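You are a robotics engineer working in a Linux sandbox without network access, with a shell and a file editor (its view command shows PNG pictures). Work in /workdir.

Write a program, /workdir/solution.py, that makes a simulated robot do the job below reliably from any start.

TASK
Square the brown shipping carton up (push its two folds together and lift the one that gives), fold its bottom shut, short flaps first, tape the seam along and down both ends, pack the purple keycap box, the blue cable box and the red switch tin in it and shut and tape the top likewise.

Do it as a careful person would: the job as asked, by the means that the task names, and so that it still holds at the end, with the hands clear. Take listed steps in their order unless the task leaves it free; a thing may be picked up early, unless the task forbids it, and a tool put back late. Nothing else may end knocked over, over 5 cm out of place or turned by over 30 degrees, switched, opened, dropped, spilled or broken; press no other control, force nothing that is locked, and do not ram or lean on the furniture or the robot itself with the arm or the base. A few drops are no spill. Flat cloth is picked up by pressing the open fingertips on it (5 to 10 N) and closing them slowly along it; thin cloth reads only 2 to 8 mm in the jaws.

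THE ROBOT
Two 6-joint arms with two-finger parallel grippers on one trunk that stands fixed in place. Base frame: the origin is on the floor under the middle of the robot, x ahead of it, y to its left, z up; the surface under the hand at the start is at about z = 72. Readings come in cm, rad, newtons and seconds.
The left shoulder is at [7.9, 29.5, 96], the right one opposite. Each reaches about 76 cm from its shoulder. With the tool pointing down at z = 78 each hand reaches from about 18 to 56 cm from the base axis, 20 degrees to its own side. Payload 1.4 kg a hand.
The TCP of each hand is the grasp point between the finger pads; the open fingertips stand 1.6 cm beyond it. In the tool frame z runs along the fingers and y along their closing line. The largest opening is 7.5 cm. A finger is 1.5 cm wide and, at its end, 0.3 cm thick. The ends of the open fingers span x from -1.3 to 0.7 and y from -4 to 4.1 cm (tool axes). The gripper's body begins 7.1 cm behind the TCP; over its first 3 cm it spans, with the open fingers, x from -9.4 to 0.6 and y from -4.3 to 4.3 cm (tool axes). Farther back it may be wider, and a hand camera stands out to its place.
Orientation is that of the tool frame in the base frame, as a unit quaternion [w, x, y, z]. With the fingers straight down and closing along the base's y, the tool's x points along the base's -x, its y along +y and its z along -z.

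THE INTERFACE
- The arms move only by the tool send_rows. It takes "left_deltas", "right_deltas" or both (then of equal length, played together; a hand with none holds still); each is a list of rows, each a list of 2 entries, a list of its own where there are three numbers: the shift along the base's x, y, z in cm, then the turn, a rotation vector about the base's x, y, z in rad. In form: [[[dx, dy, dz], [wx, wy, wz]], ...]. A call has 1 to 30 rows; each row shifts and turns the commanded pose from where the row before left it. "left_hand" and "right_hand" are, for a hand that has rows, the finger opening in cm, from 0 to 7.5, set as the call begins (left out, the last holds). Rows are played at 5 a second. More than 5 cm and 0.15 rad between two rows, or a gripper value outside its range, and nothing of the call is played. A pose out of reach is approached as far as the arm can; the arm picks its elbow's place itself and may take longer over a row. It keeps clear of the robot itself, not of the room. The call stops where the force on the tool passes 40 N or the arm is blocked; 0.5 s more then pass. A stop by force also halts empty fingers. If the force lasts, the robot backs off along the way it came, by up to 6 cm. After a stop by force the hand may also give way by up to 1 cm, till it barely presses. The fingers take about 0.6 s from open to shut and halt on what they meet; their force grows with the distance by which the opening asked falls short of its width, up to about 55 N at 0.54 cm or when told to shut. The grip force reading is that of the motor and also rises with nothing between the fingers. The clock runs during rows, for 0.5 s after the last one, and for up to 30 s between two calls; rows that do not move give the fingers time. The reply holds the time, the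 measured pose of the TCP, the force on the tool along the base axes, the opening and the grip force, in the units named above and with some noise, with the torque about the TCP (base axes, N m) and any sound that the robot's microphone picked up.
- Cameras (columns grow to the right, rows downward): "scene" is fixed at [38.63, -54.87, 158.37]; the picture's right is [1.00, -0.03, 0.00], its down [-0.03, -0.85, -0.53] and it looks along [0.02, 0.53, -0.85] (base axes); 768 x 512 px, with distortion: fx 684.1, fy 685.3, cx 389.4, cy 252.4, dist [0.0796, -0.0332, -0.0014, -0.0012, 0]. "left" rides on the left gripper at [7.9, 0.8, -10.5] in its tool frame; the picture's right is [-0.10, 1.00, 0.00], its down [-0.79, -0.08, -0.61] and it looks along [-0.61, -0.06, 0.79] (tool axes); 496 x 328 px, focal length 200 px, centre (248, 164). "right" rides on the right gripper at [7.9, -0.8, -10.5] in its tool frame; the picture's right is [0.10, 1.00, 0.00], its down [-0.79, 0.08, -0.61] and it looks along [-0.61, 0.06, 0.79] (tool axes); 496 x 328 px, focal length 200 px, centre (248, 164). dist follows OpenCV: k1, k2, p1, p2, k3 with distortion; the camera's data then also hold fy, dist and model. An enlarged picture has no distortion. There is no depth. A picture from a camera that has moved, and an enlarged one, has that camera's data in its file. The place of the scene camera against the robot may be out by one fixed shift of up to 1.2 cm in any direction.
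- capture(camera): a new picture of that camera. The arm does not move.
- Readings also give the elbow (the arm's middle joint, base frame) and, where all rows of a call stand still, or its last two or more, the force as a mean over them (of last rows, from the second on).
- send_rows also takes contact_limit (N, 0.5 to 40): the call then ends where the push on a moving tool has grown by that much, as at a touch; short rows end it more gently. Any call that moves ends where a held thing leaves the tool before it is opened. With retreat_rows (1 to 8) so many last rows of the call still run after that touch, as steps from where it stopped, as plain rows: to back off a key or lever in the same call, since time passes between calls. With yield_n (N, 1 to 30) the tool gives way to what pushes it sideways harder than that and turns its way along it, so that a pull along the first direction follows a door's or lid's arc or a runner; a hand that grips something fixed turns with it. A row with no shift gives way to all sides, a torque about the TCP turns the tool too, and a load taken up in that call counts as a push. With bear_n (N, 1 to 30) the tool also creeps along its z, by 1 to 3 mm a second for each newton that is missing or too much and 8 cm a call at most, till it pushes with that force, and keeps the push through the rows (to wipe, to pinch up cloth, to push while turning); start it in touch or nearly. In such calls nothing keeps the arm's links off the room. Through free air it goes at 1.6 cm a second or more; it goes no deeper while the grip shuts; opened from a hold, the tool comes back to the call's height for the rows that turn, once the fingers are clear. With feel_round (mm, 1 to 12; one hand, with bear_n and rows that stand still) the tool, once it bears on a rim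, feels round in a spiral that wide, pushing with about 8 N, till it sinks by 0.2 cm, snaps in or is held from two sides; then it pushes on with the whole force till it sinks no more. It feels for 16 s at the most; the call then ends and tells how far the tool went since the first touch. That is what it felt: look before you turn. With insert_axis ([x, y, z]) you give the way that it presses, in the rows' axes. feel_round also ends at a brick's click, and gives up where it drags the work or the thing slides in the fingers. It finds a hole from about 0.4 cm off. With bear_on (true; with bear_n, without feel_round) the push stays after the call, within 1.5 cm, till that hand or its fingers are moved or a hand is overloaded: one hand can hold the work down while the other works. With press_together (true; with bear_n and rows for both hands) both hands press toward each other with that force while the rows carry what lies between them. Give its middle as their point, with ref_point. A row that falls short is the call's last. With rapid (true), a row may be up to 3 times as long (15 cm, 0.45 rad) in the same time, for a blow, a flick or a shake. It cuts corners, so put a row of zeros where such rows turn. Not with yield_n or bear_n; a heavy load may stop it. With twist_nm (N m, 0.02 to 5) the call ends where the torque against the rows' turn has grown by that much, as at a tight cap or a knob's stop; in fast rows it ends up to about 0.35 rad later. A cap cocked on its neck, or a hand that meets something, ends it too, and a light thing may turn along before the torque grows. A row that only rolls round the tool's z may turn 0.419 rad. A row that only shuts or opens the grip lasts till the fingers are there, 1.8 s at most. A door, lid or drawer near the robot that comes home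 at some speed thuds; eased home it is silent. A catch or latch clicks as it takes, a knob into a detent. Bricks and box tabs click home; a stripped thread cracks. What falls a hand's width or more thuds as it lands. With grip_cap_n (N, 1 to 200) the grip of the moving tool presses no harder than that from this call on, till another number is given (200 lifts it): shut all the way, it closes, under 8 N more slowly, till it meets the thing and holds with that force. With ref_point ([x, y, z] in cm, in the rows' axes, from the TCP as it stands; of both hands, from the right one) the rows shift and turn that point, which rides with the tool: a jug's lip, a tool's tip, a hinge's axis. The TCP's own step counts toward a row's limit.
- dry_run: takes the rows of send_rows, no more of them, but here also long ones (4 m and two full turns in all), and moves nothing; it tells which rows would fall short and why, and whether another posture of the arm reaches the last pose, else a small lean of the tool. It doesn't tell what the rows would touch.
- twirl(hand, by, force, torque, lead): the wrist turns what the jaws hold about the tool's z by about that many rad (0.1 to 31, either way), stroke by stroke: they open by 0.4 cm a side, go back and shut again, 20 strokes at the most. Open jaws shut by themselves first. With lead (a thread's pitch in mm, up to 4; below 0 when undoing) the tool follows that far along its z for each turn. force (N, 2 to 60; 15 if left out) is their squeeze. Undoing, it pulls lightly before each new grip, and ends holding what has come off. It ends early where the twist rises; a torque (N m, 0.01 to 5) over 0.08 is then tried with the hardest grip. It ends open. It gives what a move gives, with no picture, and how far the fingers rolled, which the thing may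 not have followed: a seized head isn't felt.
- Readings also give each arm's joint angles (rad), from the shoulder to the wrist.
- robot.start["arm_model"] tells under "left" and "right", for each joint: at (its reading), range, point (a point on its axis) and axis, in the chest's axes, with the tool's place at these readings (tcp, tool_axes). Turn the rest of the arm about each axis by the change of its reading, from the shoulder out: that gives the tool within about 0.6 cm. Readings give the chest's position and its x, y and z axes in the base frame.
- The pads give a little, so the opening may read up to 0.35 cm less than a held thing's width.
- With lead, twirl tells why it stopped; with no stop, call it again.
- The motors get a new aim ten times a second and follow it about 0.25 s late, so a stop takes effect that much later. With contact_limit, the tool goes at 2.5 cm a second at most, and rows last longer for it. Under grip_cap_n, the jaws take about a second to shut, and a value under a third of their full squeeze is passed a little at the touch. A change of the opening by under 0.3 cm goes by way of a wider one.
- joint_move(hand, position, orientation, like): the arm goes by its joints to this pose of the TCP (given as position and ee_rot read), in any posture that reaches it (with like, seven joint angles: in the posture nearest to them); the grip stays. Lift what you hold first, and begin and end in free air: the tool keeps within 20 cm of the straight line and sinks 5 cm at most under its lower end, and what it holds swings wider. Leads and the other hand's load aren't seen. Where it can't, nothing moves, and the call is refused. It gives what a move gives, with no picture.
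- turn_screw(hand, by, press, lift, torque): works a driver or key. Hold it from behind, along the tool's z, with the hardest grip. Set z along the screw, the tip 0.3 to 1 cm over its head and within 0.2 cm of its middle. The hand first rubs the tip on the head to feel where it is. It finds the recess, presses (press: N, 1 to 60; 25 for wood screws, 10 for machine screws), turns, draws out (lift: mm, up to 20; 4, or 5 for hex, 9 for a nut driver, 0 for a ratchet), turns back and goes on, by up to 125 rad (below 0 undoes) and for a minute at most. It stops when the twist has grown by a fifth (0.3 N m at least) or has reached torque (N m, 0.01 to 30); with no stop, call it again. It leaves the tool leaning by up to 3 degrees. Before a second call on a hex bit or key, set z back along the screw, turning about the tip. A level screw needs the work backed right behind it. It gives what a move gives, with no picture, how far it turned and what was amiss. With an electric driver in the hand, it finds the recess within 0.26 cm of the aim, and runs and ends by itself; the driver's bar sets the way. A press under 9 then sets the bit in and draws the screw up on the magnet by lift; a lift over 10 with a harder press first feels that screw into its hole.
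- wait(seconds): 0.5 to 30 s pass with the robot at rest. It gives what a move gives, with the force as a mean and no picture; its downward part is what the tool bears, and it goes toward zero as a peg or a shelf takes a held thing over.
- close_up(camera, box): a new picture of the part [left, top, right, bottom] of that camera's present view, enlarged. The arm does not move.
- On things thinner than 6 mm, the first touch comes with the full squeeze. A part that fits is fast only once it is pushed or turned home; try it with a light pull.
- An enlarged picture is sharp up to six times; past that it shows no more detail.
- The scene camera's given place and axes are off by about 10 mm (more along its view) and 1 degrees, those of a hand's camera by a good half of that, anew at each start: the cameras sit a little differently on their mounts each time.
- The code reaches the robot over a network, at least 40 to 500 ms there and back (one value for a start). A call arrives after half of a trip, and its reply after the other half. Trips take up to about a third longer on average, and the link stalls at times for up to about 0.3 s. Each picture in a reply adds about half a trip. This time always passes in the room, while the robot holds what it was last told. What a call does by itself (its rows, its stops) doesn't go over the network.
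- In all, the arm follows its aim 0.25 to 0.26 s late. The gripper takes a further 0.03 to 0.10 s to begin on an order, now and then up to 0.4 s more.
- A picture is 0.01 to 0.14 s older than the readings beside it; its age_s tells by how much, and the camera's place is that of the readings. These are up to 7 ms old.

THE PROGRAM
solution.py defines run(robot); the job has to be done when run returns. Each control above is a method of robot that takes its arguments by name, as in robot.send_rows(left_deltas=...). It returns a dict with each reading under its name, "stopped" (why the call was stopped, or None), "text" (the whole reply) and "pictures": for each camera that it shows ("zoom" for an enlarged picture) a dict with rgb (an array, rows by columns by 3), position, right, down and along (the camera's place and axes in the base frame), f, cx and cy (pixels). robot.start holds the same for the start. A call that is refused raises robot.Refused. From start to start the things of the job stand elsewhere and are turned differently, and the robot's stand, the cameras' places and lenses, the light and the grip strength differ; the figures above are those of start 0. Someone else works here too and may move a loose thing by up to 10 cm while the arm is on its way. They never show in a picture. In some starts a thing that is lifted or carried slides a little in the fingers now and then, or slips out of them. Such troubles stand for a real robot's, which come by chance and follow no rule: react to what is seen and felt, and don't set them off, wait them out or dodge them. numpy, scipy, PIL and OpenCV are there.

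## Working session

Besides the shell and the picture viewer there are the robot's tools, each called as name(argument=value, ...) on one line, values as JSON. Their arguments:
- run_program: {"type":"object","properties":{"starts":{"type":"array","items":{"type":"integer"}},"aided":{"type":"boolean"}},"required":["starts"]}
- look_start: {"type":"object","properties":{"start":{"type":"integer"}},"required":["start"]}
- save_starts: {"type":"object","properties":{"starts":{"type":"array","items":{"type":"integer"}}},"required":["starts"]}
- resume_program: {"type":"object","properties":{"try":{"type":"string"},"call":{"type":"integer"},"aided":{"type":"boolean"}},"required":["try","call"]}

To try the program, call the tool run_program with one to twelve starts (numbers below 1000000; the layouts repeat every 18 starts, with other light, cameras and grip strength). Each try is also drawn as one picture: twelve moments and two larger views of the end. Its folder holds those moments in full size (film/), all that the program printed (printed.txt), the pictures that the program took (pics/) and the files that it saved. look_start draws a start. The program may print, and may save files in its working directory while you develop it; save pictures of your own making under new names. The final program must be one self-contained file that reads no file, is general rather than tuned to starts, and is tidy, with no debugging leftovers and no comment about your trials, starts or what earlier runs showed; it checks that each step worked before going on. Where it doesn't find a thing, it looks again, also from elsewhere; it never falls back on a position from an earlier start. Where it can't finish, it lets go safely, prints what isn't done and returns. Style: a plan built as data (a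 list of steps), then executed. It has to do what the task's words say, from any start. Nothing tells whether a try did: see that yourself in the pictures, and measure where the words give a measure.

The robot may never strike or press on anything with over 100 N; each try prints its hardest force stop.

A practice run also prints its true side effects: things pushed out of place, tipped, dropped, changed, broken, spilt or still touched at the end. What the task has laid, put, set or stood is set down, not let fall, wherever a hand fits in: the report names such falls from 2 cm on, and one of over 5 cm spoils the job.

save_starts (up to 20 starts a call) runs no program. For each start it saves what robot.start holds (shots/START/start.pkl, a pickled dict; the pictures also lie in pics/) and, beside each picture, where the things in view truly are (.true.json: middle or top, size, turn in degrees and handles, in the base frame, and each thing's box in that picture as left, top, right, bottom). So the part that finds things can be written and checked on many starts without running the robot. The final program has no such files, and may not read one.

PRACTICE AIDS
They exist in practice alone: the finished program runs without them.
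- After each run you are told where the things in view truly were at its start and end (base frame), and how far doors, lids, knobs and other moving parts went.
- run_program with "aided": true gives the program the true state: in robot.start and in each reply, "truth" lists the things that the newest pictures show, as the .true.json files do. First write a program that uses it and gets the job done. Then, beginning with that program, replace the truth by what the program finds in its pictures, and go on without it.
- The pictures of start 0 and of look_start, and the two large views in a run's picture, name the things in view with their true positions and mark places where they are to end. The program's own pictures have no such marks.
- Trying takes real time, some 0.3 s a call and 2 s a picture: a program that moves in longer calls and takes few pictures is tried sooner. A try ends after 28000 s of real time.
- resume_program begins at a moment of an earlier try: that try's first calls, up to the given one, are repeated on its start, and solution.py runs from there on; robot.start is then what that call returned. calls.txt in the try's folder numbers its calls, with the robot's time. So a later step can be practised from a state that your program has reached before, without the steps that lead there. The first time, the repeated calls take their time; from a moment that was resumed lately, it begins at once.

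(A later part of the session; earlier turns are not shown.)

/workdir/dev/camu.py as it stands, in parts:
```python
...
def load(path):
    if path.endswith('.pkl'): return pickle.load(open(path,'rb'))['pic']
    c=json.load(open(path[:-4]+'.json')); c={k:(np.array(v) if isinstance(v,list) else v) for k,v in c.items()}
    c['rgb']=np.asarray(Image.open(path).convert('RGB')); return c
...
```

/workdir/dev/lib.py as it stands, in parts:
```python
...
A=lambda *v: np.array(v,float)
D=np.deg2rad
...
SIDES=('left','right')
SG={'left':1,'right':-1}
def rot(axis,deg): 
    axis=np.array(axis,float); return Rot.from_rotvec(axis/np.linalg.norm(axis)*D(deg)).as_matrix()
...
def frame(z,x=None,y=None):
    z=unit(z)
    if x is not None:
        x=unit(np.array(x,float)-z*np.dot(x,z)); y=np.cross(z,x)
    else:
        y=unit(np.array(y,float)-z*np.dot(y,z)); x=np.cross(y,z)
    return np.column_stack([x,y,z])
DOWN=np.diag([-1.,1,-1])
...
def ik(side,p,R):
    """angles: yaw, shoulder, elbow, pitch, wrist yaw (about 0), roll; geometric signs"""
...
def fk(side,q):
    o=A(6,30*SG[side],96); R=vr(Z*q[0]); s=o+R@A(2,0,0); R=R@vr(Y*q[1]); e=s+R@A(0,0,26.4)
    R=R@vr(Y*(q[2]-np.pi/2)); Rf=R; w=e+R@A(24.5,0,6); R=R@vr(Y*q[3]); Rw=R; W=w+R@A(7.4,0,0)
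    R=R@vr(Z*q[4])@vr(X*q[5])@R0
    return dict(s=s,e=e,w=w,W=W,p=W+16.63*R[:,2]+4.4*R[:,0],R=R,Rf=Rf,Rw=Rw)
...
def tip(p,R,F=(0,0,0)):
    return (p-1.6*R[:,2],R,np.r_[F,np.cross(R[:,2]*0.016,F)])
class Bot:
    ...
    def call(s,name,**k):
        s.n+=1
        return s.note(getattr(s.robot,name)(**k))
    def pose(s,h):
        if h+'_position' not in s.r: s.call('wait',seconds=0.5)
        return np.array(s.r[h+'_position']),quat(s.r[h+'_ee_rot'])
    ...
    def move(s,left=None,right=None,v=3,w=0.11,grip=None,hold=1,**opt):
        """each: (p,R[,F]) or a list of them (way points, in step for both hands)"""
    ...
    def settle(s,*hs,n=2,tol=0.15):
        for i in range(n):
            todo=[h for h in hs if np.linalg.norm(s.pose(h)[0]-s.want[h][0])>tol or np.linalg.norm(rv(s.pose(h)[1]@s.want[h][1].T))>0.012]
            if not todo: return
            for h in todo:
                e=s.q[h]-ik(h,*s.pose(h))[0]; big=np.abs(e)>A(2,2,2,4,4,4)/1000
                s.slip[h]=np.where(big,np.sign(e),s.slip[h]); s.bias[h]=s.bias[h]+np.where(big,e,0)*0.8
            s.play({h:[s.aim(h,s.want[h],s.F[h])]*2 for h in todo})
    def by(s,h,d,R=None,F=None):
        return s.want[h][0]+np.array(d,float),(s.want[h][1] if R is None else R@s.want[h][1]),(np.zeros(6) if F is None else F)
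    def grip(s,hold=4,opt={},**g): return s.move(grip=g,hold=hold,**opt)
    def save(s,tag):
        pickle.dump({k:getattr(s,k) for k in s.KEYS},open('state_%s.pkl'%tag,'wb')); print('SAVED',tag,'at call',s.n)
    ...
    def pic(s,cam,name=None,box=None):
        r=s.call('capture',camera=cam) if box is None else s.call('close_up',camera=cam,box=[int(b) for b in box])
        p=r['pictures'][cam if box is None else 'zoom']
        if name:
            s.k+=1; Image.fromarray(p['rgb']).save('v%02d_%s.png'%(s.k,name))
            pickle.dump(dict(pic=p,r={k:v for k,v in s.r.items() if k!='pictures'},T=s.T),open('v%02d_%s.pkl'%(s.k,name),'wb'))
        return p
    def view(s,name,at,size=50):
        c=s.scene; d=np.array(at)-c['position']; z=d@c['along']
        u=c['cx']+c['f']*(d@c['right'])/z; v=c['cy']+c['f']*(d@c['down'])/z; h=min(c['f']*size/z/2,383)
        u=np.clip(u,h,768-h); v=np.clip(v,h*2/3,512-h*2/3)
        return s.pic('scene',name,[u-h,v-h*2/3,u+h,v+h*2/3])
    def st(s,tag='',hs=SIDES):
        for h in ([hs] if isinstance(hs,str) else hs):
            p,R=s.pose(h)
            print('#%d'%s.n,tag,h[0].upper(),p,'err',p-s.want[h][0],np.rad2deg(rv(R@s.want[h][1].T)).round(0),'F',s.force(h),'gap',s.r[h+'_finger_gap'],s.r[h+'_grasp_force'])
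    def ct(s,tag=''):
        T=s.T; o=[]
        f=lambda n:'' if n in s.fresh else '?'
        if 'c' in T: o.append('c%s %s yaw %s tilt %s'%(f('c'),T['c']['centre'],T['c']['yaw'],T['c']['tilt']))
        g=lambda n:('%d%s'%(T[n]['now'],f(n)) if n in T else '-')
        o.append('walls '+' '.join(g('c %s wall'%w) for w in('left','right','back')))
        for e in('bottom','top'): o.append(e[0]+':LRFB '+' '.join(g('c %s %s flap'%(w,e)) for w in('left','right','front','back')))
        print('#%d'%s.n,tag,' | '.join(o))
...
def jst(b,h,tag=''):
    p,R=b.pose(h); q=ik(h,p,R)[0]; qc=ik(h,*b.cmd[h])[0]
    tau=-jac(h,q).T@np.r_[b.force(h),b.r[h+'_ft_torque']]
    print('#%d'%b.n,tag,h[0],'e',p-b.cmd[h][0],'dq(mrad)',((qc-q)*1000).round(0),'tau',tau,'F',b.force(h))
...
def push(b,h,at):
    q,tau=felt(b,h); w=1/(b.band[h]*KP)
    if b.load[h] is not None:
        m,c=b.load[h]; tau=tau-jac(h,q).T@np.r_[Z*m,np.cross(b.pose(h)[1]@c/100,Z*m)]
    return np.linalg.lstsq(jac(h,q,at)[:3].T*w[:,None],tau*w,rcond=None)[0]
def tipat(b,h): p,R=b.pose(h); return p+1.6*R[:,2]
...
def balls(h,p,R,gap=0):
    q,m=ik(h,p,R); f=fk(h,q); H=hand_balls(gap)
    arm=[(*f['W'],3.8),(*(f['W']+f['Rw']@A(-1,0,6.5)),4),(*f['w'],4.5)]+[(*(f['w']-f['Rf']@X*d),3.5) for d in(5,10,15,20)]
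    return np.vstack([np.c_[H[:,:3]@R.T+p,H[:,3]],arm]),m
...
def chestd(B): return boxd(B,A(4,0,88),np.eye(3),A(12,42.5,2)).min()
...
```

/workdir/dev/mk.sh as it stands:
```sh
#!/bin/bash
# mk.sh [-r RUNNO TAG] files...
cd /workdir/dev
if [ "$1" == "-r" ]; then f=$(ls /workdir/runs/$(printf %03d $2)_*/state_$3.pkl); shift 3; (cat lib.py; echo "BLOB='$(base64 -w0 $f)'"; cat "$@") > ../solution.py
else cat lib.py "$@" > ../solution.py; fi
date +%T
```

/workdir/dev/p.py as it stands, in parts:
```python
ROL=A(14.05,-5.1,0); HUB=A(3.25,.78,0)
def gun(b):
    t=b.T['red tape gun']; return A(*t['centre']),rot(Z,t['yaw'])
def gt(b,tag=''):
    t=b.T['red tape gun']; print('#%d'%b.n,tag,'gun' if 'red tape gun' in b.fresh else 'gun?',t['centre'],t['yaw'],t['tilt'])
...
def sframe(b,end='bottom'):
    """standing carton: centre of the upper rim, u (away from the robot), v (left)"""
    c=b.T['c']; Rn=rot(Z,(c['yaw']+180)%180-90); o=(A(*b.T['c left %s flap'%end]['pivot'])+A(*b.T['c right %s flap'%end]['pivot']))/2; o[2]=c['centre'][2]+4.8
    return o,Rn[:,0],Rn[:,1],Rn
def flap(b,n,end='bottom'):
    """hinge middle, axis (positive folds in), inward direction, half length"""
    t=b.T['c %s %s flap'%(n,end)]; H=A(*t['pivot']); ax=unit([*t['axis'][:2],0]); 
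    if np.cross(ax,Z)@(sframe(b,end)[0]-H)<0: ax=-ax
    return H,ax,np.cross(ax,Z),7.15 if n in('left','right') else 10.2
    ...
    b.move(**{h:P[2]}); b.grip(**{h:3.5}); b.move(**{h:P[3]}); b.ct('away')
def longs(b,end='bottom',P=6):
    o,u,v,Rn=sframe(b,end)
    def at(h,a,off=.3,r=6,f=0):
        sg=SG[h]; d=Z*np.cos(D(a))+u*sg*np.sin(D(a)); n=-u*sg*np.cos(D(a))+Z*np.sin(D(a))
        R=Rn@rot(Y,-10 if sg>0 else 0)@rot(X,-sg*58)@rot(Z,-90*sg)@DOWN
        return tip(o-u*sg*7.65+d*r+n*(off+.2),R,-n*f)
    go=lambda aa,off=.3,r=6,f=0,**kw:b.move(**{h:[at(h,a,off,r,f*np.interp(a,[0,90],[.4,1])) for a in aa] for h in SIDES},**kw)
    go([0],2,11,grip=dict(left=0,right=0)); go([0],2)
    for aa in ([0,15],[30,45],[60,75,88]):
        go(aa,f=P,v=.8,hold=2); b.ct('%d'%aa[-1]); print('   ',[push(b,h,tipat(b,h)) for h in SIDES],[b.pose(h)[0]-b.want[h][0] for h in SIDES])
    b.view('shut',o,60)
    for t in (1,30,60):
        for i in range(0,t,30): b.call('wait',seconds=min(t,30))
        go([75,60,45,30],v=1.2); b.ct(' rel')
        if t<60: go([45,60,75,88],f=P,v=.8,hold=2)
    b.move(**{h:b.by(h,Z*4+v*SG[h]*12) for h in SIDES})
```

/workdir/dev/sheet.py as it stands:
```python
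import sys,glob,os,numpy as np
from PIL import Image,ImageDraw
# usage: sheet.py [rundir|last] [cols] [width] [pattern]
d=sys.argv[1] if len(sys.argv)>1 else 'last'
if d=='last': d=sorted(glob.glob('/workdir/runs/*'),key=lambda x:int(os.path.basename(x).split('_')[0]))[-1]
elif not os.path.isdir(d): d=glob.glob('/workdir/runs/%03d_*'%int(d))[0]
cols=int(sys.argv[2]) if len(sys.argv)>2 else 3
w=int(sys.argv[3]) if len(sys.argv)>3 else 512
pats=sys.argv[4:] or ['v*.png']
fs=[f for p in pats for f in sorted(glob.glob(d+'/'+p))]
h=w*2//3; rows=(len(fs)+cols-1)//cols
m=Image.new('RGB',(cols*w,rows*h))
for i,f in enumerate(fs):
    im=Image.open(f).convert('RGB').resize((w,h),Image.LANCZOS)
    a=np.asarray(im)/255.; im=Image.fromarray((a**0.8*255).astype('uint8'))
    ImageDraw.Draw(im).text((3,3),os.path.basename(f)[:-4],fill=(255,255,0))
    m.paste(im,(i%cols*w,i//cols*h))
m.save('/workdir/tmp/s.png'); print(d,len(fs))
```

View /workdir/tmp/s.png

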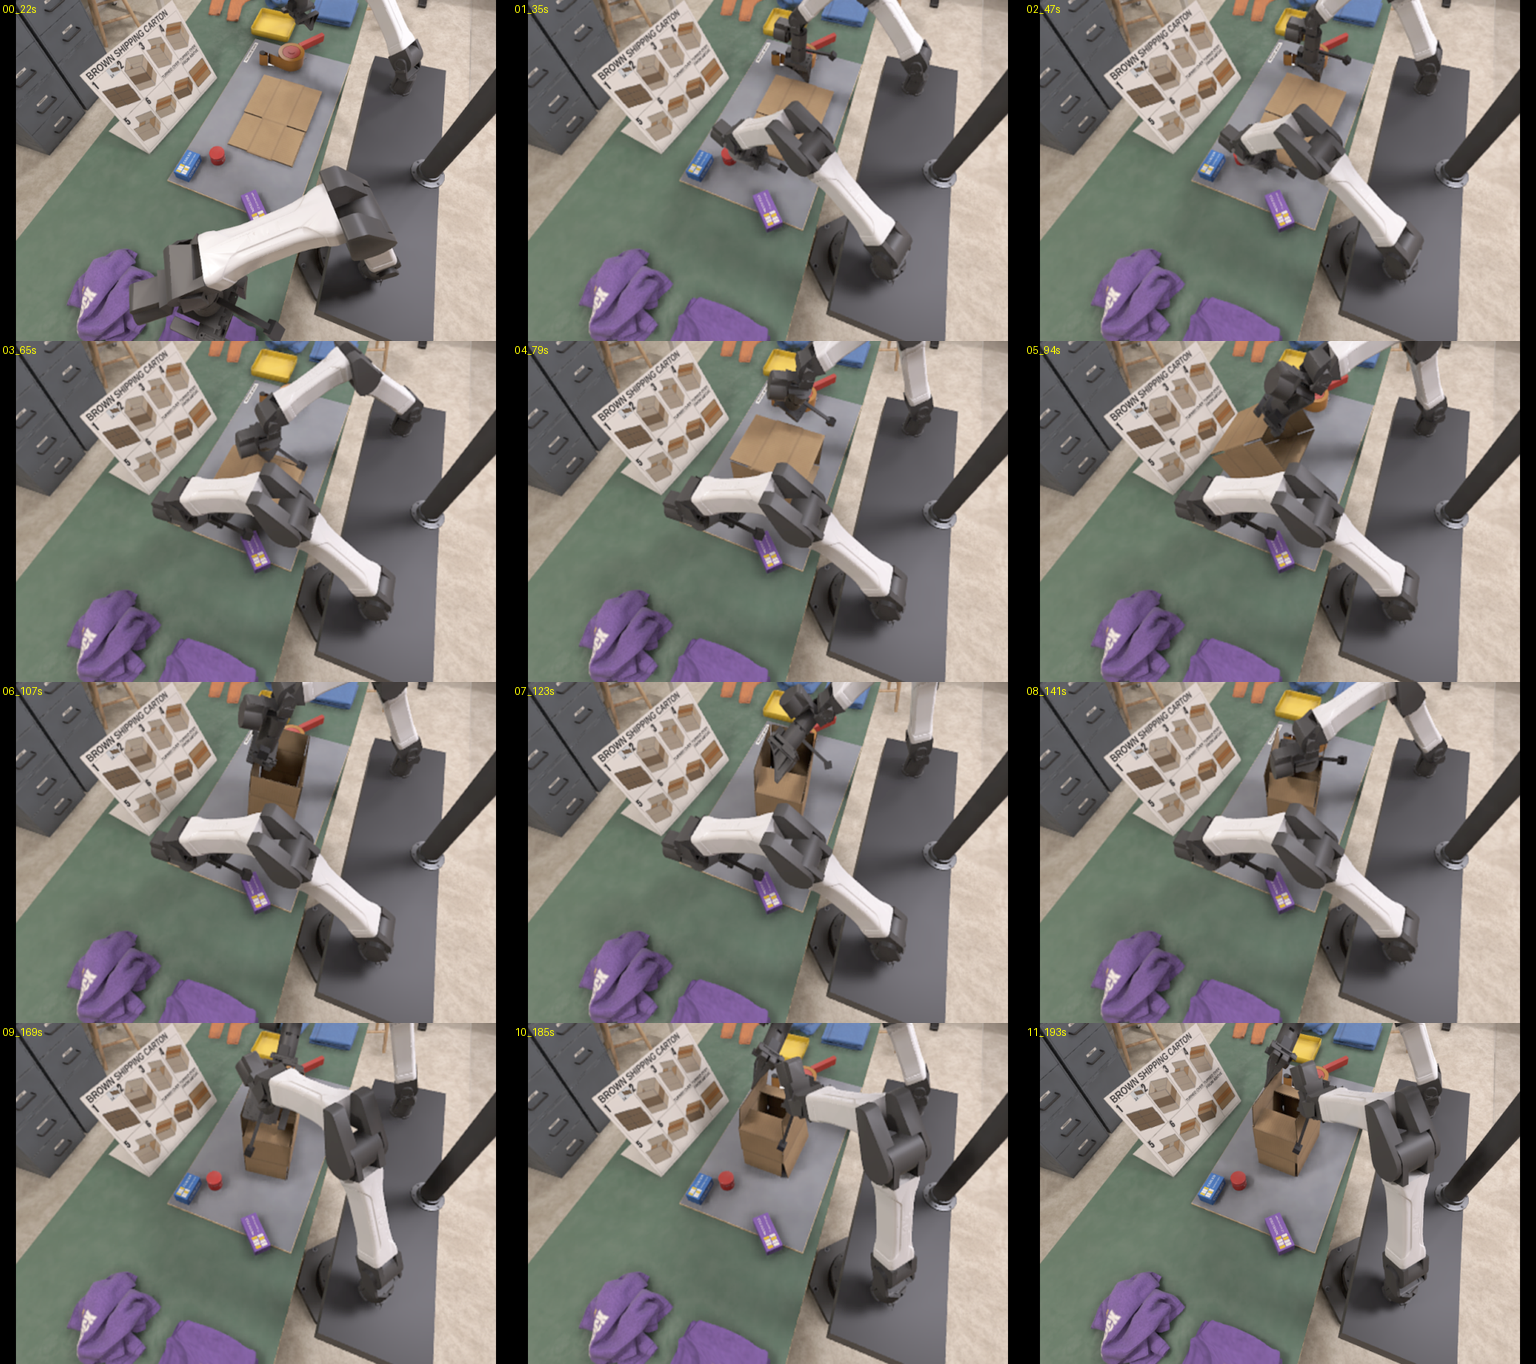

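```bash
cd /workdir/dev; cat > e13.py <<'E'
def run(robot):
    b=Bot(robot); b.pic('scene'); end='bottom'; P=5.5
    o,u,v,Rn=sframe(b,end); u=flap(b,'left',end)[1]; u=u*np.sign(u[0]); v=np.cross(Z,u); Rn=np.column_stack([u,v,Z])
    def at(h,a,off=.3,r=6,f=0):
        sg=SG[h]; d=Z*np.cos(D(a))-v*sg*np.sin(D(a)); n=v*sg*np.cos(D(a))+Z*np.sin(D(a))
        R=Rn@rot(Y,-5)@rot(X,-sg*np.interp(a,[0,60],[32,42]))@rot(Z,-90*sg)@DOWN
        return tip(o+v*sg*10.6-Z*.4+d*r+n*(off+.4),R,-n*f)
    go=lambda aa,off=.3,r=6,f=0,**kw:b.move(**{h:[at(h,a,off,r,f) for a in aa] for h in SIDES},**kw)
    go([40]); 
    for t in (10,30,90):
        go([60,75,90,105,112],f=P,v=.8,hold=2); b.ct('down')
        for i in range(0,t,30): b.call('wait',seconds=min(t,30))
        b.ct(' held'); print('   ',[push(b,h,tipat(b,h)) for h in SIDES])
        go([100,80,60],v=1.2); b.ct(' rel')
    b.call('wait',seconds=30); b.ct(' free')
    b.move(**{h:b.by(h,Z*4+v*SG[h]*12) for h in SIDES}); b.save('a')
    o,u,v,Rn=sframe(b,end)
    def at(h,a,off=.3,r=6,f=0):
        sg=SG[h]; d=Z*np.cos(D(a))+u*sg*np.sin(D(a)); n=-u*sg*np.cos(D(a))+Z*np.sin(D(a))
        R=Rn@rot(Y,-10 if sg>0 else -10)@rot(X,-sg*58)@rot(Z,-90*sg)@DOWN
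        return tip(o-u*sg*7.65+d*r+n*(off+.2),R,-n*f)
    go=lambda aa,off=.3,r=6,f=0,**kw:b.move(**{h:[at(h,a,off,r,f*np.interp(a,[0,90],[.4,1])) for a in aa] for h in SIDES},**kw)
    go([0],2,11,grip=dict(left=0,right=0)); go([0],2); P=6
    for aa in ([0,15],[30,45],[60,75,88]):
        go(aa,f=P,v=.8,hold=2); b.ct('%d'%aa[-1]); print('   ',[push(b,h,tipat(b,h)) for h in SIDES],[b.pose(h)[0]-b.want[h][0] for h in SIDES])
    b.view('shut',o,60)
    for t in (1,30,90):
        for i in range(0,t,30): b.call('wait',seconds=min(t,30))
        go([75,60,45,30],v=1.2); b.ct(' rel')
        if t<90: go([45,60,75,88],f=P,v=.8,hold=2)
    b.move(**{h:b.by(h,Z*4+v*SG[h]*12) for h in SIDES})
    b.view('sh',sframe(b)[0],60); b.call('wait',seconds=30); b.ct(); b.save('b')
E
./mk.sh -r 29 d p.py e13.py
```

```text
01:44:14
```

resume_program(try="runs/029_start2", call=73, aided=true)

```text
start 2: the program ran to its end; ended at 544 s after 35 calls; force stops 0; side effects: none; picture: runs/031_start2/film.png
truly, at the start (base frame, cm): brown shipping carton middle [45.0, -8.3, 73.1], turned -93.0 degrees; purple keycap box middle [39.6, 21.6, 74.4], turned -46.0 degrees; brown shipping carton inside top [40.8, -8.1, 80.7], turned -93.0 degrees; blue cable box middle [66.3, 14.8, 74.7], turned -93.0 degrees; red switch tin middle [58.4, 8.2, 75.0], turned -68.0 degrees; folded purple t-shirt middle [39.5, 59.9, 75.1], turned -89.0 degrees; folded purple t-shirt middle [39.2, 60.2, 73.0], turned -91.0 degrees; brown shipping carton front bottom flap middle [36.4, -7.8, 73.1], turned to 0.0 degrees (shut 90.0, open 0.0); brown shipping carton left bottom flap middle [36.9, -4.9, 73.7], turned to 0.0 degrees (shut 90.0, open 0.0); brown shipping carton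 back bottom flap middle [35.6, -22.8, 74.0], turned to 0.0 degrees (shut 90.0, open 0.0); brown shipping carton left wall middle [45.1, -5.2, 73.7], turned to 2.0 degrees (shut 90.0, open 0.0); brown shipping carton back wall middle [44.3, -23.2, 74.0], turned to 178.0 degrees (shut 90.0, open 0.0); packing board middle [47.6, -15.9, 72.4], turned -93.0 degrees; brown shipping carton left top flap middle [53.4, -5.6, 73.7], turned to 0.0 degrees (shut 90.0, open 0.0); brown shipping carton front top flap middle [53.6, -8.7, 73.1], turned to 0.0 degrees (shut 90.0, open 0.0); brown shipping carton back top flap middle [52.9, -23.6, 74.0], turned to 0.0 degrees (shut 90.0, open 0.0)
truly, at the end (base frame, cm): brown shipping carton middle [42.9, -9.9, 85.3], turned -111.0 degrees; purple keycap box middle [39.6, 21.6, 74.4], turned -46.0 degrees; blue cable box middle [66.3, 14.7, 74.7], turned -93.0 degrees; red switch tin middle [59.0, 9.2, 75.0], turned -65.0 degrees; brown shipping carton back bottom flap middle [55.3, -14.1, 93.1], turned to 37.3 degrees (shut 90.0, open 0.0); brown shipping carton right bottom flap middle [47.6, -18.8, 90.2], turned to 82.9 degrees (shut 90.0, open 0.0); brown shipping carton front bottom flap middle [43.2, -10.0, 93.9], turned to 4.4 degrees (shut 90.0, open 0.0); brown shipping carton right wall middle [46.3, -22.4, 85.3], turned to 92.0 degrees (shut 90.0, open 0.0); brown shipping carton back wall middle [57.4, -14.9, 85.3], turned to 88.0 degrees (shut 90.0, open 0.0); brown shipping carton left bottom flap middle [52.8, -6.0, 89.8], turned to 88.2 degrees (shut 90.0, open 0.0); brown shipping carton left wall middle [54.0, -2.4, 85.3], turned to 92.0 degrees (shut 90.0, open 0.0); brown shipping carton back top flap middle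 [57.0, -14.8, 76.7], turned to 6.2 degrees (shut 90.0, open 0.0); brown shipping carton front top flap middle [42.8, -9.8, 76.7], turned to -2.3 degrees (shut 90.0, open 0.0); brown shipping carton left top flap middle [54.0, -2.5, 77.0], turned to 1.2 degrees (shut 90.0, open 0.0); packing board middle [47.6, -15.9, 72.4], turned -93.0 degrees; red tape gun middle [46.6, -48.6, 75.8], turned 52.0 degrees
truly, parts that move: brown shipping carton front bottom flap turns from 90 (shut) to 0 (open) degrees: 0 at the start, -1.5 to 16.3 on the way, 4.4 at the end; brown shipping carton left bottom flap turns from 90 (shut) to 0 (open) degrees: 0 at the start, 0 to 144.8 on the way, 88.2 at the end; brown shipping carton back bottom flap turns from 90 (shut) to 0 (open) degrees: 0 at the start, -1.4 to 62.9 on the way, 37.3 at the end; brown shipping carton left wall turns from 90 (shut) to 0 (open) degrees: 2 at the start, 2 to 92.4 on the way, 92 at the end; brown shipping carton back wall turns from 90 (shut) to 0 (open) degrees: 178 at the start, 87.6 to 178 on the way, 88 at the end; brown shipping carton left top flap turns from 90 (shut) to 0 (open) degrees: 0 at the start, 0 to 1.4 on the way, 1.2 at the end; brown shipping carton front top flap turns from 90 (shut) to 0 (open) degrees: 0 at the start, -14.3 to 2.9 on the way, -2.3 at the end; brown shipping carton back top flap turns from 90 (shut) to 0 (open) degrees: 0 at the start, 0 to 19.1 on the way, 6.2 at the end
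 -11.0, 85.3] yaw -84.0 tilt 90 | walls 87 87 92 | b:LRFB 144 125 -1 -1 | t:LRFB 1 0 2 1
    [array([ 0.95,  1.07, -3.57]), array([ 0.02, -1.93, -2.39])]
#79  rel c [37.2, -10.9, 85.3] yaw -84.0 tilt 90 | walls 87 87 92 | b:LRFB 87 73 -1 -1 | t:LRFB 1 0 1 1
#80 down c [37.0, -10.9, 85.3] yaw -84.0 tilt 90 | walls 87 87 92 | b:LRFB 144 125 -1 -1 | t:LRFB 1 0 2 1
#81  held c [37.1, -10.9, 85.3] yaw -85.0 tilt 90 | walls 87 87 92 | b:LRFB 144 127 -1 -1 | t:LRFB 1 0 1 1
    [array([ 0.46,  1.57, -2.95]), array([-0.23, -2.06, -2.18])]
#82  rel c [37.2, -10.7, 85.3] yaw -85.0 tilt 90 | walls 87 87 92 | b:LRFB 87 76 -1 -1 | t:LRFB 1 0 0 1
#83 down c [37.1, -10.7, 85.3] yaw -86.0 tilt 90 | walls 87 87 92 | b:LRFB 144 125 -1 -1 | t:LRFB 1 0 1 1
#86  held c [37.1, -10.7, 85.3] yaw -86.0 tilt 90 | walls 88 88 91 | b:LRFB 144 132 -1 -1 | t:LRFB 1 0 0 1
    [array([-0.36,  2.25, -1.88]), array([-0.01, -2.08, -1.64])]
#87  rel c [37.2, -10.5, 85.3] yaw -86.0 tilt 90 | walls 88 88 92 | b:LRFB 87 79 -1 -1 | t:LRFB 1 0 0 1
#88  free c [37.2, -10.5, 85.3] yaw -86.0 tilt 90 | walls 88 88 92 | b:LRFB 87 79 -1 -1 | t:LRFB 1 0 0 1
  !IK right [ 46.06 -29.29  98.49] [-0.18  0.55  1.15  1.57  0.73 -1.91] -0.04
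SAVED a at call 89
  !IK right [ 47.28 -26.67  98.98] [-0.13  0.58  1.11  1.55  0.77 -1.85] -0.02
#92 15 c [37.3, -10.2, 85.3] yaw -93.0 tilt 90 | walls 90 90 89 | b:LRFB 87 79 11 16 | t:LRFB 1 0 0 0
    [array([3.03, 0.7 , 0.6 ]), array([-4.6 , -1.42, -0.18])] [array([-0.68,  0.34, -0.19]), array([0.39, 0.39, 0.07])]
#93 45 c [38.1, -10.2, 85.3] yaw -96.0 tilt 90 | walls 90 90 89 | b:LRFB 87 80 13 21 | t:LRFB 1 0 -1 2
    [array([ 6.81, -1.93, -3.19]), array([-9.17, -1.61, -3.29])] [array([-2.34, -0.04,  0.88]), array([ 3.11, -0.07,  1.31])]
#94 88 c [40.1, -10.5, 85.1] yaw -96.0 tilt 90 | walls 90 90 89 | b:LRFB 87 82 16 28 | t:LRFB 1 0 -13 16
    [array([ 6.05, -3.33, -8.59]), array([-9.32, -1.03, -8.54])] [array([-2.94, -0.77,  2.26]), array([ 6.36, -0.22,  4.49])]
#97  rel c [39.9, -10.4, 85.9] yaw -97.0 tilt 93 | walls 90 90 89 | b:LRFB 87 84 4 38 | t:LRFB 1 0 -2 7
#100  rel c [43.3, -9.9, 85.3] yaw -106.0 tilt 90 | walls 92 92 87 | b:LRFB 88 82 3 37 | t:LRFB 1 0 -2 7
#105  rel c [42.9, -9.9, 85.3] yaw -111.0 tilt 90 | walls 92 92 88 | b:LRFB 88 82 4 37 | t:LRFB 1 0 -2 6
  !IK right [ 50.71 -23.28 100.38] [-0.12  0.74  0.89  1.64  1.02 -1.93] -0.11
#108  c [42.9, -9.9, 85.3] yaw -111.0 tilt 90 | walls 92 92 88 | b:LRFB 88 82 4 37 | t:LRFB 1 0 -2 6
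SAVED b at call 108
```

```bash
cd /workdir/dev
python3 - <<'E'
s=open('p.py').read()
s=s[:s.index('def longs(')]
s+='''def longs(b,end='bottom',tau=85,top=78):
    o,u,v,Rn=sframe(b,end)
    names=sorted(('front','back'),key=lambda n:-flap(b,n,end)[0][0])
    tips=[flap(b,n,end)[0]+flap(b,n,end)[2]*7.6*np.sin(D(b.T['c %s %s flap'%(n,end)]['now'])) for n in('left','right')]
    m=(tips[0]+tips[1])/2-u*.5; m[2]=o[2]; RH=Rn@rot(Y,-30)@DOWN
    for k,n in enumerate(names):
        H,ax,inw,hl=flap(b,n,end); e=ax*np.sign(ax[1])
        def at(a,dep=3.2,r=5):
            F=rot(ax,a); z=-(Z*np.cos(D(tau))+e*np.sin(D(tau)))
            return tip(H+F@(Z*r-inw*.17)+e*(hl-dep),F@frame(z,x=-Z))
        b.move(left=[(at(0,-4)[0]+Z*2,at(0)[1]),at(0,-2)],grip=dict(left=3.5)); b.move(left=at(0),v=1.5); b.grip(left=0); b.ct('pinch')
        if k==0:
            b.move(right=tip(m+Z*11,RH),grip=dict(right=7.5)); b.move(right=tip(m+Z*4,RH)); b.settle('right'); b.move(right=tip(m-Z*.8,RH,-Z*2),v=1); b.ct('held'); b.pic('right','held')
            b.move(left=[at(a) for a in(15,30,45)],w=.08); b.ct('45'); b.view('45',o,60)
            b.move(right=[tip(m+Z*11-u*2,RH),tip(m+Z*11-v*18,RH)]); b.ct('out')
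        else: b.move(left=[at(a) for a in(15,30,45)],w=.08); b.ct('45')
        b.move(left=[at(a) for a in(60,top)],w=.08); b.call('wait',seconds=20); b.ct('top'); b.st('','left')
        b.move(left=[at(a) for a in(60,45)]); b.grip(left=2.5); b.move(left=at(45,-4)); b.ct('rel')
def hold(b,end='bottom',at=5,tilt=40):
    o,u,v,Rn=sframe(b,end); R=Rn@rot(Y,-5)@rot(X,-tilt)@rot(Z,-90)@DOWN
    b.move(left=[b.by('left',Z*5),tip(o+v*at+Z*8,R)],grip=dict(left=7.5)); b.settle('left')
    for z,g,f in((4.5,7.5,2),(3.5,5.5,5),(2,4,8),(.2,3,9)):
        b.move(left=tip(o+v*at+Z*z,R,-Z*f),grip=dict(left=g),v=.6); b.ct('z%g'%z)
    print(push(b,'left',tipat(b,'left')))
'''
open('p.py','w').write(s)
E
cat > e13.py <<'E'
def run(robot):
    b=Bot(robot); b.pic('scene')
    longs(b); b.view('sh',sframe(b)[0],60); b.save('a'); hold(b)
    b.view('sh',sframe(b)[0],60); b.ct(); b.save('b')
E
./mk.sh -r 29 d p.py e13.py
```

```text
01:58:15
```

resume_program(try="runs/029_start2", call=73, aided=true)

```text
start 2: the program ran to its end; ended at 279 s after 35 calls; force stops 0; side effects: order carton back bottom is still touched; order carton front bottom is still touched; picture: runs/032_start2/film.png
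truly, at the start (base frame, cm): brown shipping carton middle [45.0, -8.3, 73.1], turned -93.0 degrees; purple keycap box middle [39.6, 21.6, 74.4], turned -46.0 degrees; brown shipping carton inside top [40.8, -8.1, 80.7], turned -93.0 degrees; blue cable box middle [66.3, 14.8, 74.7], turned -93.0 degrees; red switch tin middle [58.4, 8.2, 75.0], turned -68.0 degrees; folded purple t-shirt middle [39.5, 59.9, 75.1], turned -89.0 degrees; folded purple t-shirt middle [39.2, 60.2, 73.0], turned -91.0 degrees; brown shipping carton front bottom flap middle [36.4, -7.8, 73.1], turned to 0.0 degrees (shut 90.0, open 0.0); brown shipping carton left bottom flap middle [36.9, -4.9, 73.7], turned to 0.0 degrees (shut 90.0, open 0.0); brown shipping carton back bottom flap middle [35.6, -22.8, 74.0], turned to 0.0 degrees (shut 90.0, open 0.0); brown shipping carton left wall middle [45.1, -5.2, 73.7], turned to 2.0 degrees (shut 90.0, open 0.0); brown shipping carton back wall middle [44.3, -23.2, 74.0], turned to 178.0 degrees (shut 90.0, open 0.0); packing board middle [47.6, -15.9, 72.4], turned -93.0 degrees; brown shipping carton left top flap middle [53.4, -5.6, 73.7], turned to 0.0 degrees (shut 90.0, open 0.0); brown shipping carton front top flap middle [53.6, -8.7, 73.1], turned to 0.0 degrees (shut 90.0, open 0.0); brown shipping carton back top flap middle [52.9, -23.6, 74.0], turned to 0.0 degrees (shut 90.0, open 0.0)
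truly, at the end (base frame, cm): brown shipping carton middle [38.7, -10.9, 85.3], turned -86.0 degrees; purple keycap box middle [39.6, 21.6, 74.4], turned -46.0 degrees; brown shipping carton inside top [46.4, -10.3, 89.5], turned -86.0 degrees; blue cable box middle [66.3, 14.7, 74.7], turned -93.0 degrees; red switch tin middle [58.9, 9.2, 75.0], turned -65.0 degrees; brown shipping carton left bottom flap middle [45.9, -3.5, 89.7], turned to 90.0 degrees (shut 90.0, open 0.0); brown shipping carton left wall middle [45.6, 0.3, 85.3], turned to 89.9 degrees (shut 90.0, open 0.0); brown shipping carton back bottom flap middle [50.2, -10.1, 90.3], turned to 87.2 degrees (shut 90.0, open 0.0); brown shipping carton front bottom flap middle [42.5, -10.6, 90.1], turned to 90.3 degrees (shut 90.0, open 0.0); brown shipping carton back wall middle [54.0, -9.8, 85.3], turned to 90.1 degrees (shut 90.0, open 0.0); brown shipping carton right bottom flap middle [46.9, -17.2, 89.7], turned to 90.0 degrees (shut 90.0, open 0.0); brown shipping carton left top flap middle [45.6, 0.3, 77.0], turned to 1.1 degrees (shut 90.0, open 0.0); brown shipping carton back top flap middle [53.8, -9.8, 76.7], turned to 3.8 degrees (shut 90.0, open 0.0); brown shipping carton front top flap middle [38.8, -10.9, 76.7], turned to 0.9 degrees (shut 90.0, open 0.0); brown shipping carton right wall middle [47.1, -21.0, 85.3], turned to 89.9 degrees (shut 90.0, open 0.0); brown shipping carton right top flap middle [47.1, -21.0, 77.0], turned to -0.0 degrees (shut 90.0, open 0.0)
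truly, parts that move: brown shipping carton front bottom flap turns from 90 (shut) to 0 (open) degrees: 0 at the start, -1.5 to 90.3 on the way, 90.3 at the end; brown shipping carton left bottom flap turns from 90 (shut) to 0 (open) degrees: 0 at the start, 0 to 100.2 on the way, 90 at the end; brown shipping carton back bottom flap turns from 90 (shut) to 0 (open) degrees: 0 at the start, -1.8 to 87.2 on the way, 87.2 at the end; brown shipping carton left wall turns from 90 (shut) to 0 (open) degrees: 2 at the start, 2 to 91.3 on the way, 89.9 at the end; brown shipping carton back wall turns from 90 (shut) to 0 (open) degrees: 178 at the start, 88.7 to 178 on the way, 90.1 at the end; brown shipping carton left top flap turns from 90 (shut) to 0 (open) degrees: 0 at the start, 0 to 1.3 on the way, 1.1 at the end; brown shipping carton front top flap turns from 90 (shut) to 0 (open) degrees: 0 at the start, 0 to 2 on the way, 0.9 at the end; brown shipping carton back top flap turns from 90 (shut) to 0 (open) degrees: 0 at the start, 0 to 5.7 on the way, 3.8 at the end
#78 pinch c [38.0, -11.4, 85.7] yaw -82.0 tilt 91 | walls 87 87 92 | b:LRFB 77 67 -1 0 | t:LRFB 1 0 1 1
#82 held c [38.1, -11.6, 85.3] yaw -82.0 tilt 90 | walls 88 88 92 | b:LRFB 99 99 -1 -1 | t:LRFB 1 0 1 4
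#84 45 c [38.2, -11.6, 85.3] yaw -81.0 tilt 90 | walls 89 89 90 | b:LRFB 100 101 -1 42 | t:LRFB 1 0? 1 1
#86 out c [38.1, -11.6, 85.3] yaw -81.0 tilt 89 | walls 89 89 90 | b:LRFB 85 86 -1 42 | t:LRFB 1 0? 1 1
#88 top c [37.6, -11.7, 85.4] yaw -83.0 tilt 88 | walls 89 89 90 | b:LRFB 88 88 -1 74 | t:LRFB 1 0? 0 1
#88  L [46.54 -1.95 92.62] err [0.03 0.02 1.29] [-2. -0.  0.] F [0.3 0.4 5.5] gap 0.26 55.9
#91 rel c [37.8, -11.9, 85.3] yaw -83.0 tilt 90 | walls 90 90 90 | b:LRFB 86 86 -1 42 | t:LRFB 1 0 1 1
#94 pinch c [38.4, -11.7, 85.3] yaw -82.0 tilt 90 | walls 90 90 90 | b:LRFB 86 86 0 41 | t:LRFB 1 0 1 1
#95 45 c [40.2, -12.1, 86.3] yaw -79.0 tilt 94 | walls 90 90 89 | b:LRFB 86 85 38 40 | t:LRFB 1 0 1 3
#97 top c [40.4, -12.4, 86.1] yaw -80.0 tilt 93 | walls 91 91 88 | b:LRFB 88 89 72 40 | t:LRFB 1 0? 1 5
#97  L [41.82 -2.82 92.6 ] err [ 0.19 -0.09  1.27] [-1. -4. -0.] F [-3.   0.4  3.6] gap 0.26 56.1
#100 rel c [38.3, -10.8, 85.3] yaw -86.0 tilt 90 | walls 89 89 90 | b:LRFB 86 86 41 40 | t:LRFB 1 0 1 1
SAVED a at call 101
#104 z4.5 c [38.4, -10.8, 85.3] yaw -86.0 tilt 90 | walls 89 89 90 | b:LRFB 87 87 53 49 | t:LRFB 1 0 0 1
#105 z3.5 c [38.5, -10.9, 85.3] yaw -86.0 tilt 90 | walls 89 89 90 | b:LRFB 88 88 70 63 | t:LRFB 1 0 2 2
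#106 z2 c [38.6, -10.8, 85.3] yaw -86.0 tilt 90 | walls 89 89 90 | b:LRFB 89 89 82 77 | t:LRFB 1 0 1 3
#107 z0.2 c [38.7, -10.9, 85.3] yaw -86.0 tilt 90 | walls 89 89 90 | b:LRFB 90 90 90 87 | t:LRFB 1 0 1 3
[  1.34  -2.61 -11.83]
#108  c [38.7, -10.9, 85.3] yaw -86.0 tilt 90 | walls 89 89 90 | b:LRFB 90 90 90 87 | t:LRFB 1 0? 0 3
SAVED b at call 108
```

```bash
cd /workdir/dev; python3 sheet.py last 2 600
```

```text
/workdir/runs/032_start2 4
```

View /workdir/tmp/s.png

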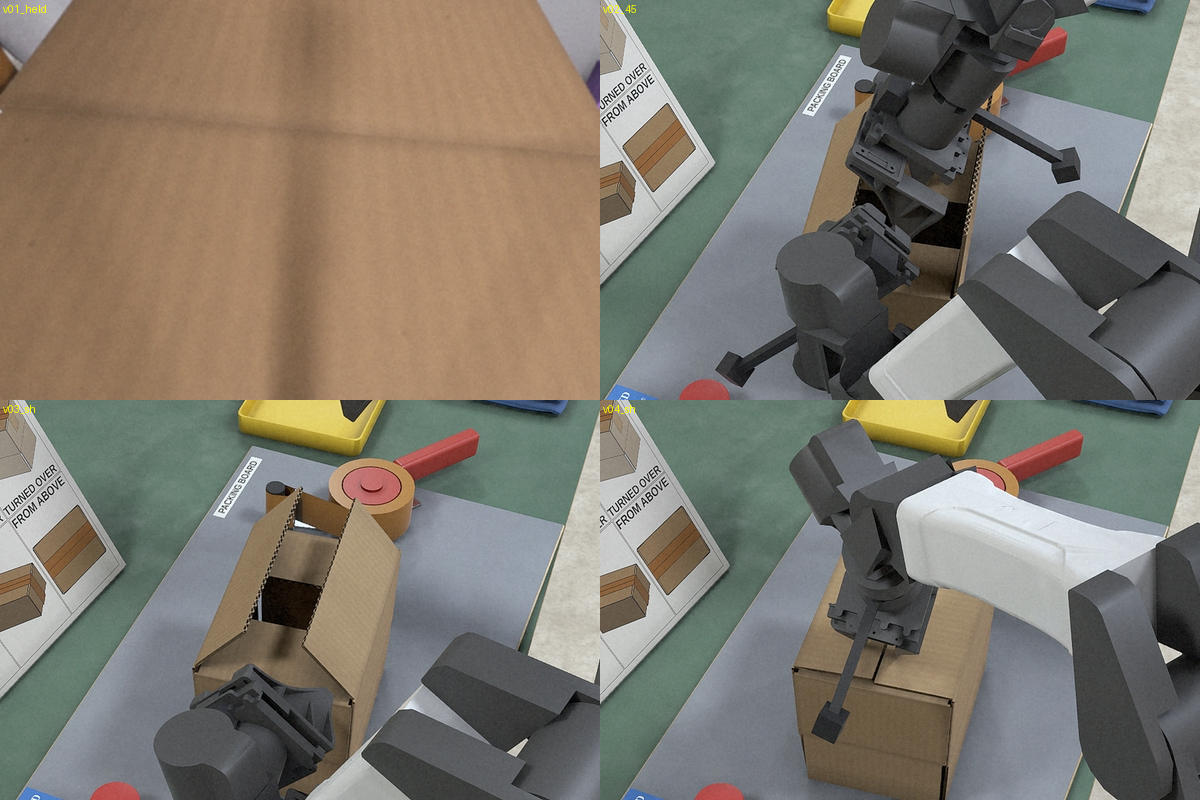

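```bash
cd /workdir/dev
cat >> p.py <<'E'
def gpose(roller,d,al):
    x=-Z*np.cos(D(al))+d*np.sin(D(al)); y=-(d*np.cos(D(al))+Z*np.sin(D(al))); G=np.column_stack([x,y,np.cross(x,y)])
    return roller-G@ROL,G
def jpath(b,h,pose,n=8):
    q0=ik(h,*b.want[h])[0]; q1=ik(h,*pose[:2])[0]
    return [(f['p'],f['R']) for f in [fk(h,q0+(q1-q0)*t) for t in np.linspace(0,1,n+1)[1:]]]
E
cat > t.py <<'E'
exec(open('lib.py').read()); exec(open('p.py').read())
o=A(46.4,-10.4,90.1)
for hd in (94,104):
  d=rot(Z,hd)@X
  for be in (0,12,24):
    g=A(-5,-1.8,-.3); Rg=rot(Y,-be)@rot(Z,180)@DOWN
    G=rot(Z,52); q,m=ik('right',A(46.6,-48.6,75.8)+G@g,G@Rg); print(hd,be,'grasp',q,round(m,2))
    for s,z,al in [(-12,-6,25),(-12,1.4,25),(0,1.4,20),(12,1.4,0),(12,0,-55),(12,-6,-55),(12,-6,-25),(16,1.4,60)]:
        c,G=gpose(o+d*s+Z*z,d,al); p=c+G@g; R=G@Rg; q,m=ik('right',p,R); B,_=balls('right',p,R,2.2)
        print('   ',s,z,al,p,q,round(m,2),round(chestd(B),1))
E
python3 t.py
```

```text
94 0 grasp [-0.64  0.93  1.39  0.82  0.    1.59] 0.47
    -12 -6 25 [ 48.31 -33.36  99.97] [-0.24  0.    2.63 -1.06  0.31  0.44] 0.42 11.9
    -12 1.4 25 [ 48.31 -33.36 107.37] [-0.24 -0.22  2.46 -0.67  0.31  0.44] 0.6 18.5
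    0 1.4 20 [ 47.37 -19.97 108.27] [ 0.29 -0.27  2.45 -0.61 -0.22  0.35] 0.61 19.2
    12 1.4 0 [ 46.09  -1.7  110.55] [ 0.86  0.09  2.02 -0.54 -0.79  0.  ] 0.75 19.3
    12 0 -55 [ 44.91  15.27 103.73] [ 1.14  0.81  1.31 -0.56 -1.07 -0.96] 0.47 14.1
    12 -6 -55 [44.91 15.27 97.73] [ 1.14  0.91  1.39 -0.73 -1.07 -0.96] 0.47 9.1
    12 -6 -25 [ 45.51   6.64 102.76] [ 1.02  0.49  1.84 -0.76 -0.95 -0.44] 0.58 14.5
    16 1.4 60 [ 46.85 -12.52  98.17] [ 0.47  0.19  2.64 -1.26 -0.4   1.05] 0.27 8.6
94 12 grasp [-0.72  0.96  1.38  0.81  0.21  1.52] 0.54
    -12 -6 25 [ 48.31 -33.36  99.97] [-0.28 -0.08  2.47 -0.61  0.43  0.36] 0.59 16.7
    -12 1.4 25 [ 48.31 -33.36 107.37] [-0.28 -0.21  2.26 -0.27  0.43  0.36] 0.8 19.8
    0 1.4 20 [ 47.37 -19.97 108.27] [ 0.24 -0.27  2.26 -0.22 -0.09  0.37] 0.79 19.4
    12 1.4 0 [ 46.09  -1.7  110.55] [ 0.83  0.1   1.79 -0.03 -0.74  0.2 ] 0.79 19.7
    12 0 -55 [ 44.91  15.27 103.73] [ 1.14  0.95  0.89  0.09 -1.22 -0.63] 0.27 16.5
    12 -6 -55 [44.91 15.27 97.73] [ 1.14  0.99  1.05 -0.11 -1.22 -0.63] 0.31 13.5
    12 -6 -25 [ 45.51   6.64 102.76] [ 1.02  0.49  1.6  -0.16 -1.01 -0.14] 0.53 15.4
    16 1.4 60 [ 46.85 -12.52  98.17] [ 0.36  0.09  2.6  -1.02 -0.1   1.07] 0.45 11.2
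94 24 grasp [-0.78  1.03  1.34  0.82  0.42  1.44] 0.62
    -12 -6 25 [ 48.31 -33.36  99.97] [-0.29 -0.06  2.25 -0.19  0.51  0.25] 0.8 16.8
    -12 1.4 25 [ 48.31 -33.36 107.37] [-0.29 -0.13  2.01  0.12  0.51  0.25] 1.03 20.7
    0 1.4 20 [ 47.37 -19.97 108.27] [ 0.19 -0.2   2.04  0.13  0.03  0.37] 1.02 20.5
    12 1.4 0 [ 46.09  -1.7  110.55] [ 0.8   0.19  1.5   0.42 -0.65  0.35] 0.88 21.2
    12 0 -55 [ 44.91  15.27 103.73] [ 1.13  1.21  0.24  1.11 -1.29 -0.03] -0.47 16.6
    12 -6 -55 [44.91 15.27 97.73] [ 1.13  1.31  0.24  1.01 -1.29 -0.03] -0.29 13.4
    12 -6 -25 [ 45.51   6.64 102.76] [ 1.    0.61  1.21  0.49 -0.99  0.17] 0.55 15.8
    16 1.4 60 [ 46.85 -12.52  98.17] [ 0.25  0.05  2.51 -0.79  0.18  1.05] 0.54 14.2
104 0 grasp [-0.64  0.93  1.39  0.82  0.    1.59] 0.47
    -12 -6 25 [ 52.27 -32.68  99.97] [-0.27  0.18  2.43 -1.04  0.52  0.44] 0.5 14.9
    -12 1.4 25 [ 52.27 -32.68 107.37] [-0.27 -0.01  2.28 -0.69  0.52  0.44] 0.78 20.7
    0 1.4 20 [ 49.02 -19.66 108.27] [ 0.18 -0.19  2.39 -0.63  0.07  0.35] 0.66 20.0
    12 1.4 0 [ 44.59  -1.89 110.55] [ 0.82 -0.02  2.13 -0.54 -0.58  0.  ] 0.92 18.3
    12 0 -55 [ 40.47  14.62 103.73] [ 1.19  0.62  1.65 -0.7  -0.95 -0.96] 0.59 12.4
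    12 -6 -55 [40.47 14.62 97.73] [ 1.19  0.74  1.71 -0.89 -0.95 -0.96] 0.59 6.8
    12 -6 -25 [ 42.56   6.23 102.76] [ 1.04  0.35  2.05 -0.83 -0.8  -0.44] 0.71 13.4
    16 1.4 60 [ 47.21 -12.41  98.17] [ 0.36  0.2   2.63 -1.26 -0.12  1.05] 0.27 9.3
104 12 grasp [-0.72  0.96  1.38  0.81  0.21  1.52] 0.54
    -12 -6 25 [ 52.27 -32.68  99.97] [-0.29  0.12  2.26 -0.57  0.61  0.31] 0.79 19.6
    -12 1.4 25 [ 52.27 -32.68 107.37] [-0.29 -0.    2.07 -0.26  0.61  0.31] 0.93 23.1
    0 1.4 20 [ 49.02 -19.66 108.27] [ 0.14 -0.19  2.19 -0.24  0.17  0.32] 0.86 20.8
    12 1.4 0 [ 44.59  -1.89 110.55] [ 0.8  -0.01  1.91 -0.09 -0.54  0.13] 0.99 18.9
    12 0 -55 [ 40.47  14.62 103.73] [ 1.2   0.69  1.37 -0.21 -1.12 -0.72] 0.42 13.9
    12 -6 -55 [40.47 14.62 97.73] [ 1.2   0.77  1.47 -0.4  -1.12 -0.72] 0.42 10.7
    12 -6 -25 [ 42.56   6.23 102.76] [ 1.04  0.34  1.84 -0.31 -0.87 -0.22] 0.67 13.5
    16 1.4 60 [ 47.21 -12.41  98.17] [ 0.26  0.13  2.56 -1.01  0.17  1.04] 0.5 12.3
104 24 grasp [-0.78  1.03  1.34  0.82  0.42  1.44] 0.62
    -12 -6 25 [ 52.27 -32.68  99.97] [-0.29  0.14  2.03 -0.12  0.66  0.16] 0.87 20.7
    -12 1.4 25 [ 52.27 -32.68 107.37] [-0.29  0.08  1.8   0.18  0.66  0.16] 0.87 24.0
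    0 1.4 20 [ 49.02 -19.66 108.27] [ 0.11 -0.11  1.96  0.13  0.26  0.27] 1.1 21.9
    12 1.4 0 [ 44.59  -1.89 110.55] [ 0.77  0.08  1.64  0.33 -0.48  0.23] 1.06 20.5
    12 0 -55 [ 40.47  14.62 103.73] [ 1.2   0.92  0.77  0.62 -1.22 -0.29] 0.18 14.0
    12 -6 -55 [40.47 14.62 97.73] [ 1.2   0.92  1.01  0.38 -1.22 -0.29] 0.32 10.2
    12 -6 -25 [ 42.56   6.23 102.76] [ 1.03  0.41  1.53  0.24 -0.88  0.02] 0.66 13.9
    16 1.4 60 [ 47.21 -12.41  98.17] [ 0.17  0.12  2.43 -0.75  0.43  0.99] 0.62 15.4
```

```bash
cd /workdir/dev; cat >> p.py <<'E'
GG=A(-5,-1.8,-.3); RG=rot(Y,-5)@rot(Z,180)@DOWN
def gh(roller,d,al,F=(0,0,0)):
    c,G=gpose(roller,d,al); p=c+G@GG
    return p,G@RG,np.r_[F,np.cross((roller-p)/100,F)]
def rollat(b): p,R=b.pose('right'); return p+R@RG.T@(ROL-GG)
def take_gun(b):
    o,G=gun(b); p=o+G@GG; R=G@RG
    b.move(right=(p+Z*18,b.want['right'][1]),grip=dict(right=6)); b.move(right=jpath(b,'right',(p+Z*9,R))); b.settle('right'); b.pic('right','over')
    b.move(right=(p,R),v=1.5); b.grip(right=0); b.st('gun','right'); gt(b)
    b.mem['gun1']=(p,R)
    b.load['right']=(3.5,RG.T@(A(3,-.5,0)-GG))
    b.move(right=(p+Z*12,R),v=1.5,hold=3); b.st('up','right'); jst(b,'right'); b.pic('right','up'); gt(b)
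E
cat > e13.py <<'E'
def run(robot):
    b=Bot(robot); b.pic('scene')
    take_gun(b); o,u,v,Rn=sframe(b)
    b.move(right=jpath(b,'right',gh(o-v*24,v,20)),hold=3); b.st('att','right'); jst(b,'right')
    b.view('att',o-v*15+Z*5,60); print(b.T['red tape gun']); print(gpose(o-v*24,v,20)); b.pic('right','att')
    b.move(right=gh(o-v*15-Z*5.5,v,20),hold=3); b.settle('right'); b.view('near',o-v*15,30); gt(b); print(gpose(o-v*15-Z*5.5,v,20)[0]); b.ct(); b.save('a')
E
./mk.sh -r 32 b p.py e13.py
```

```text
02:03:10
```

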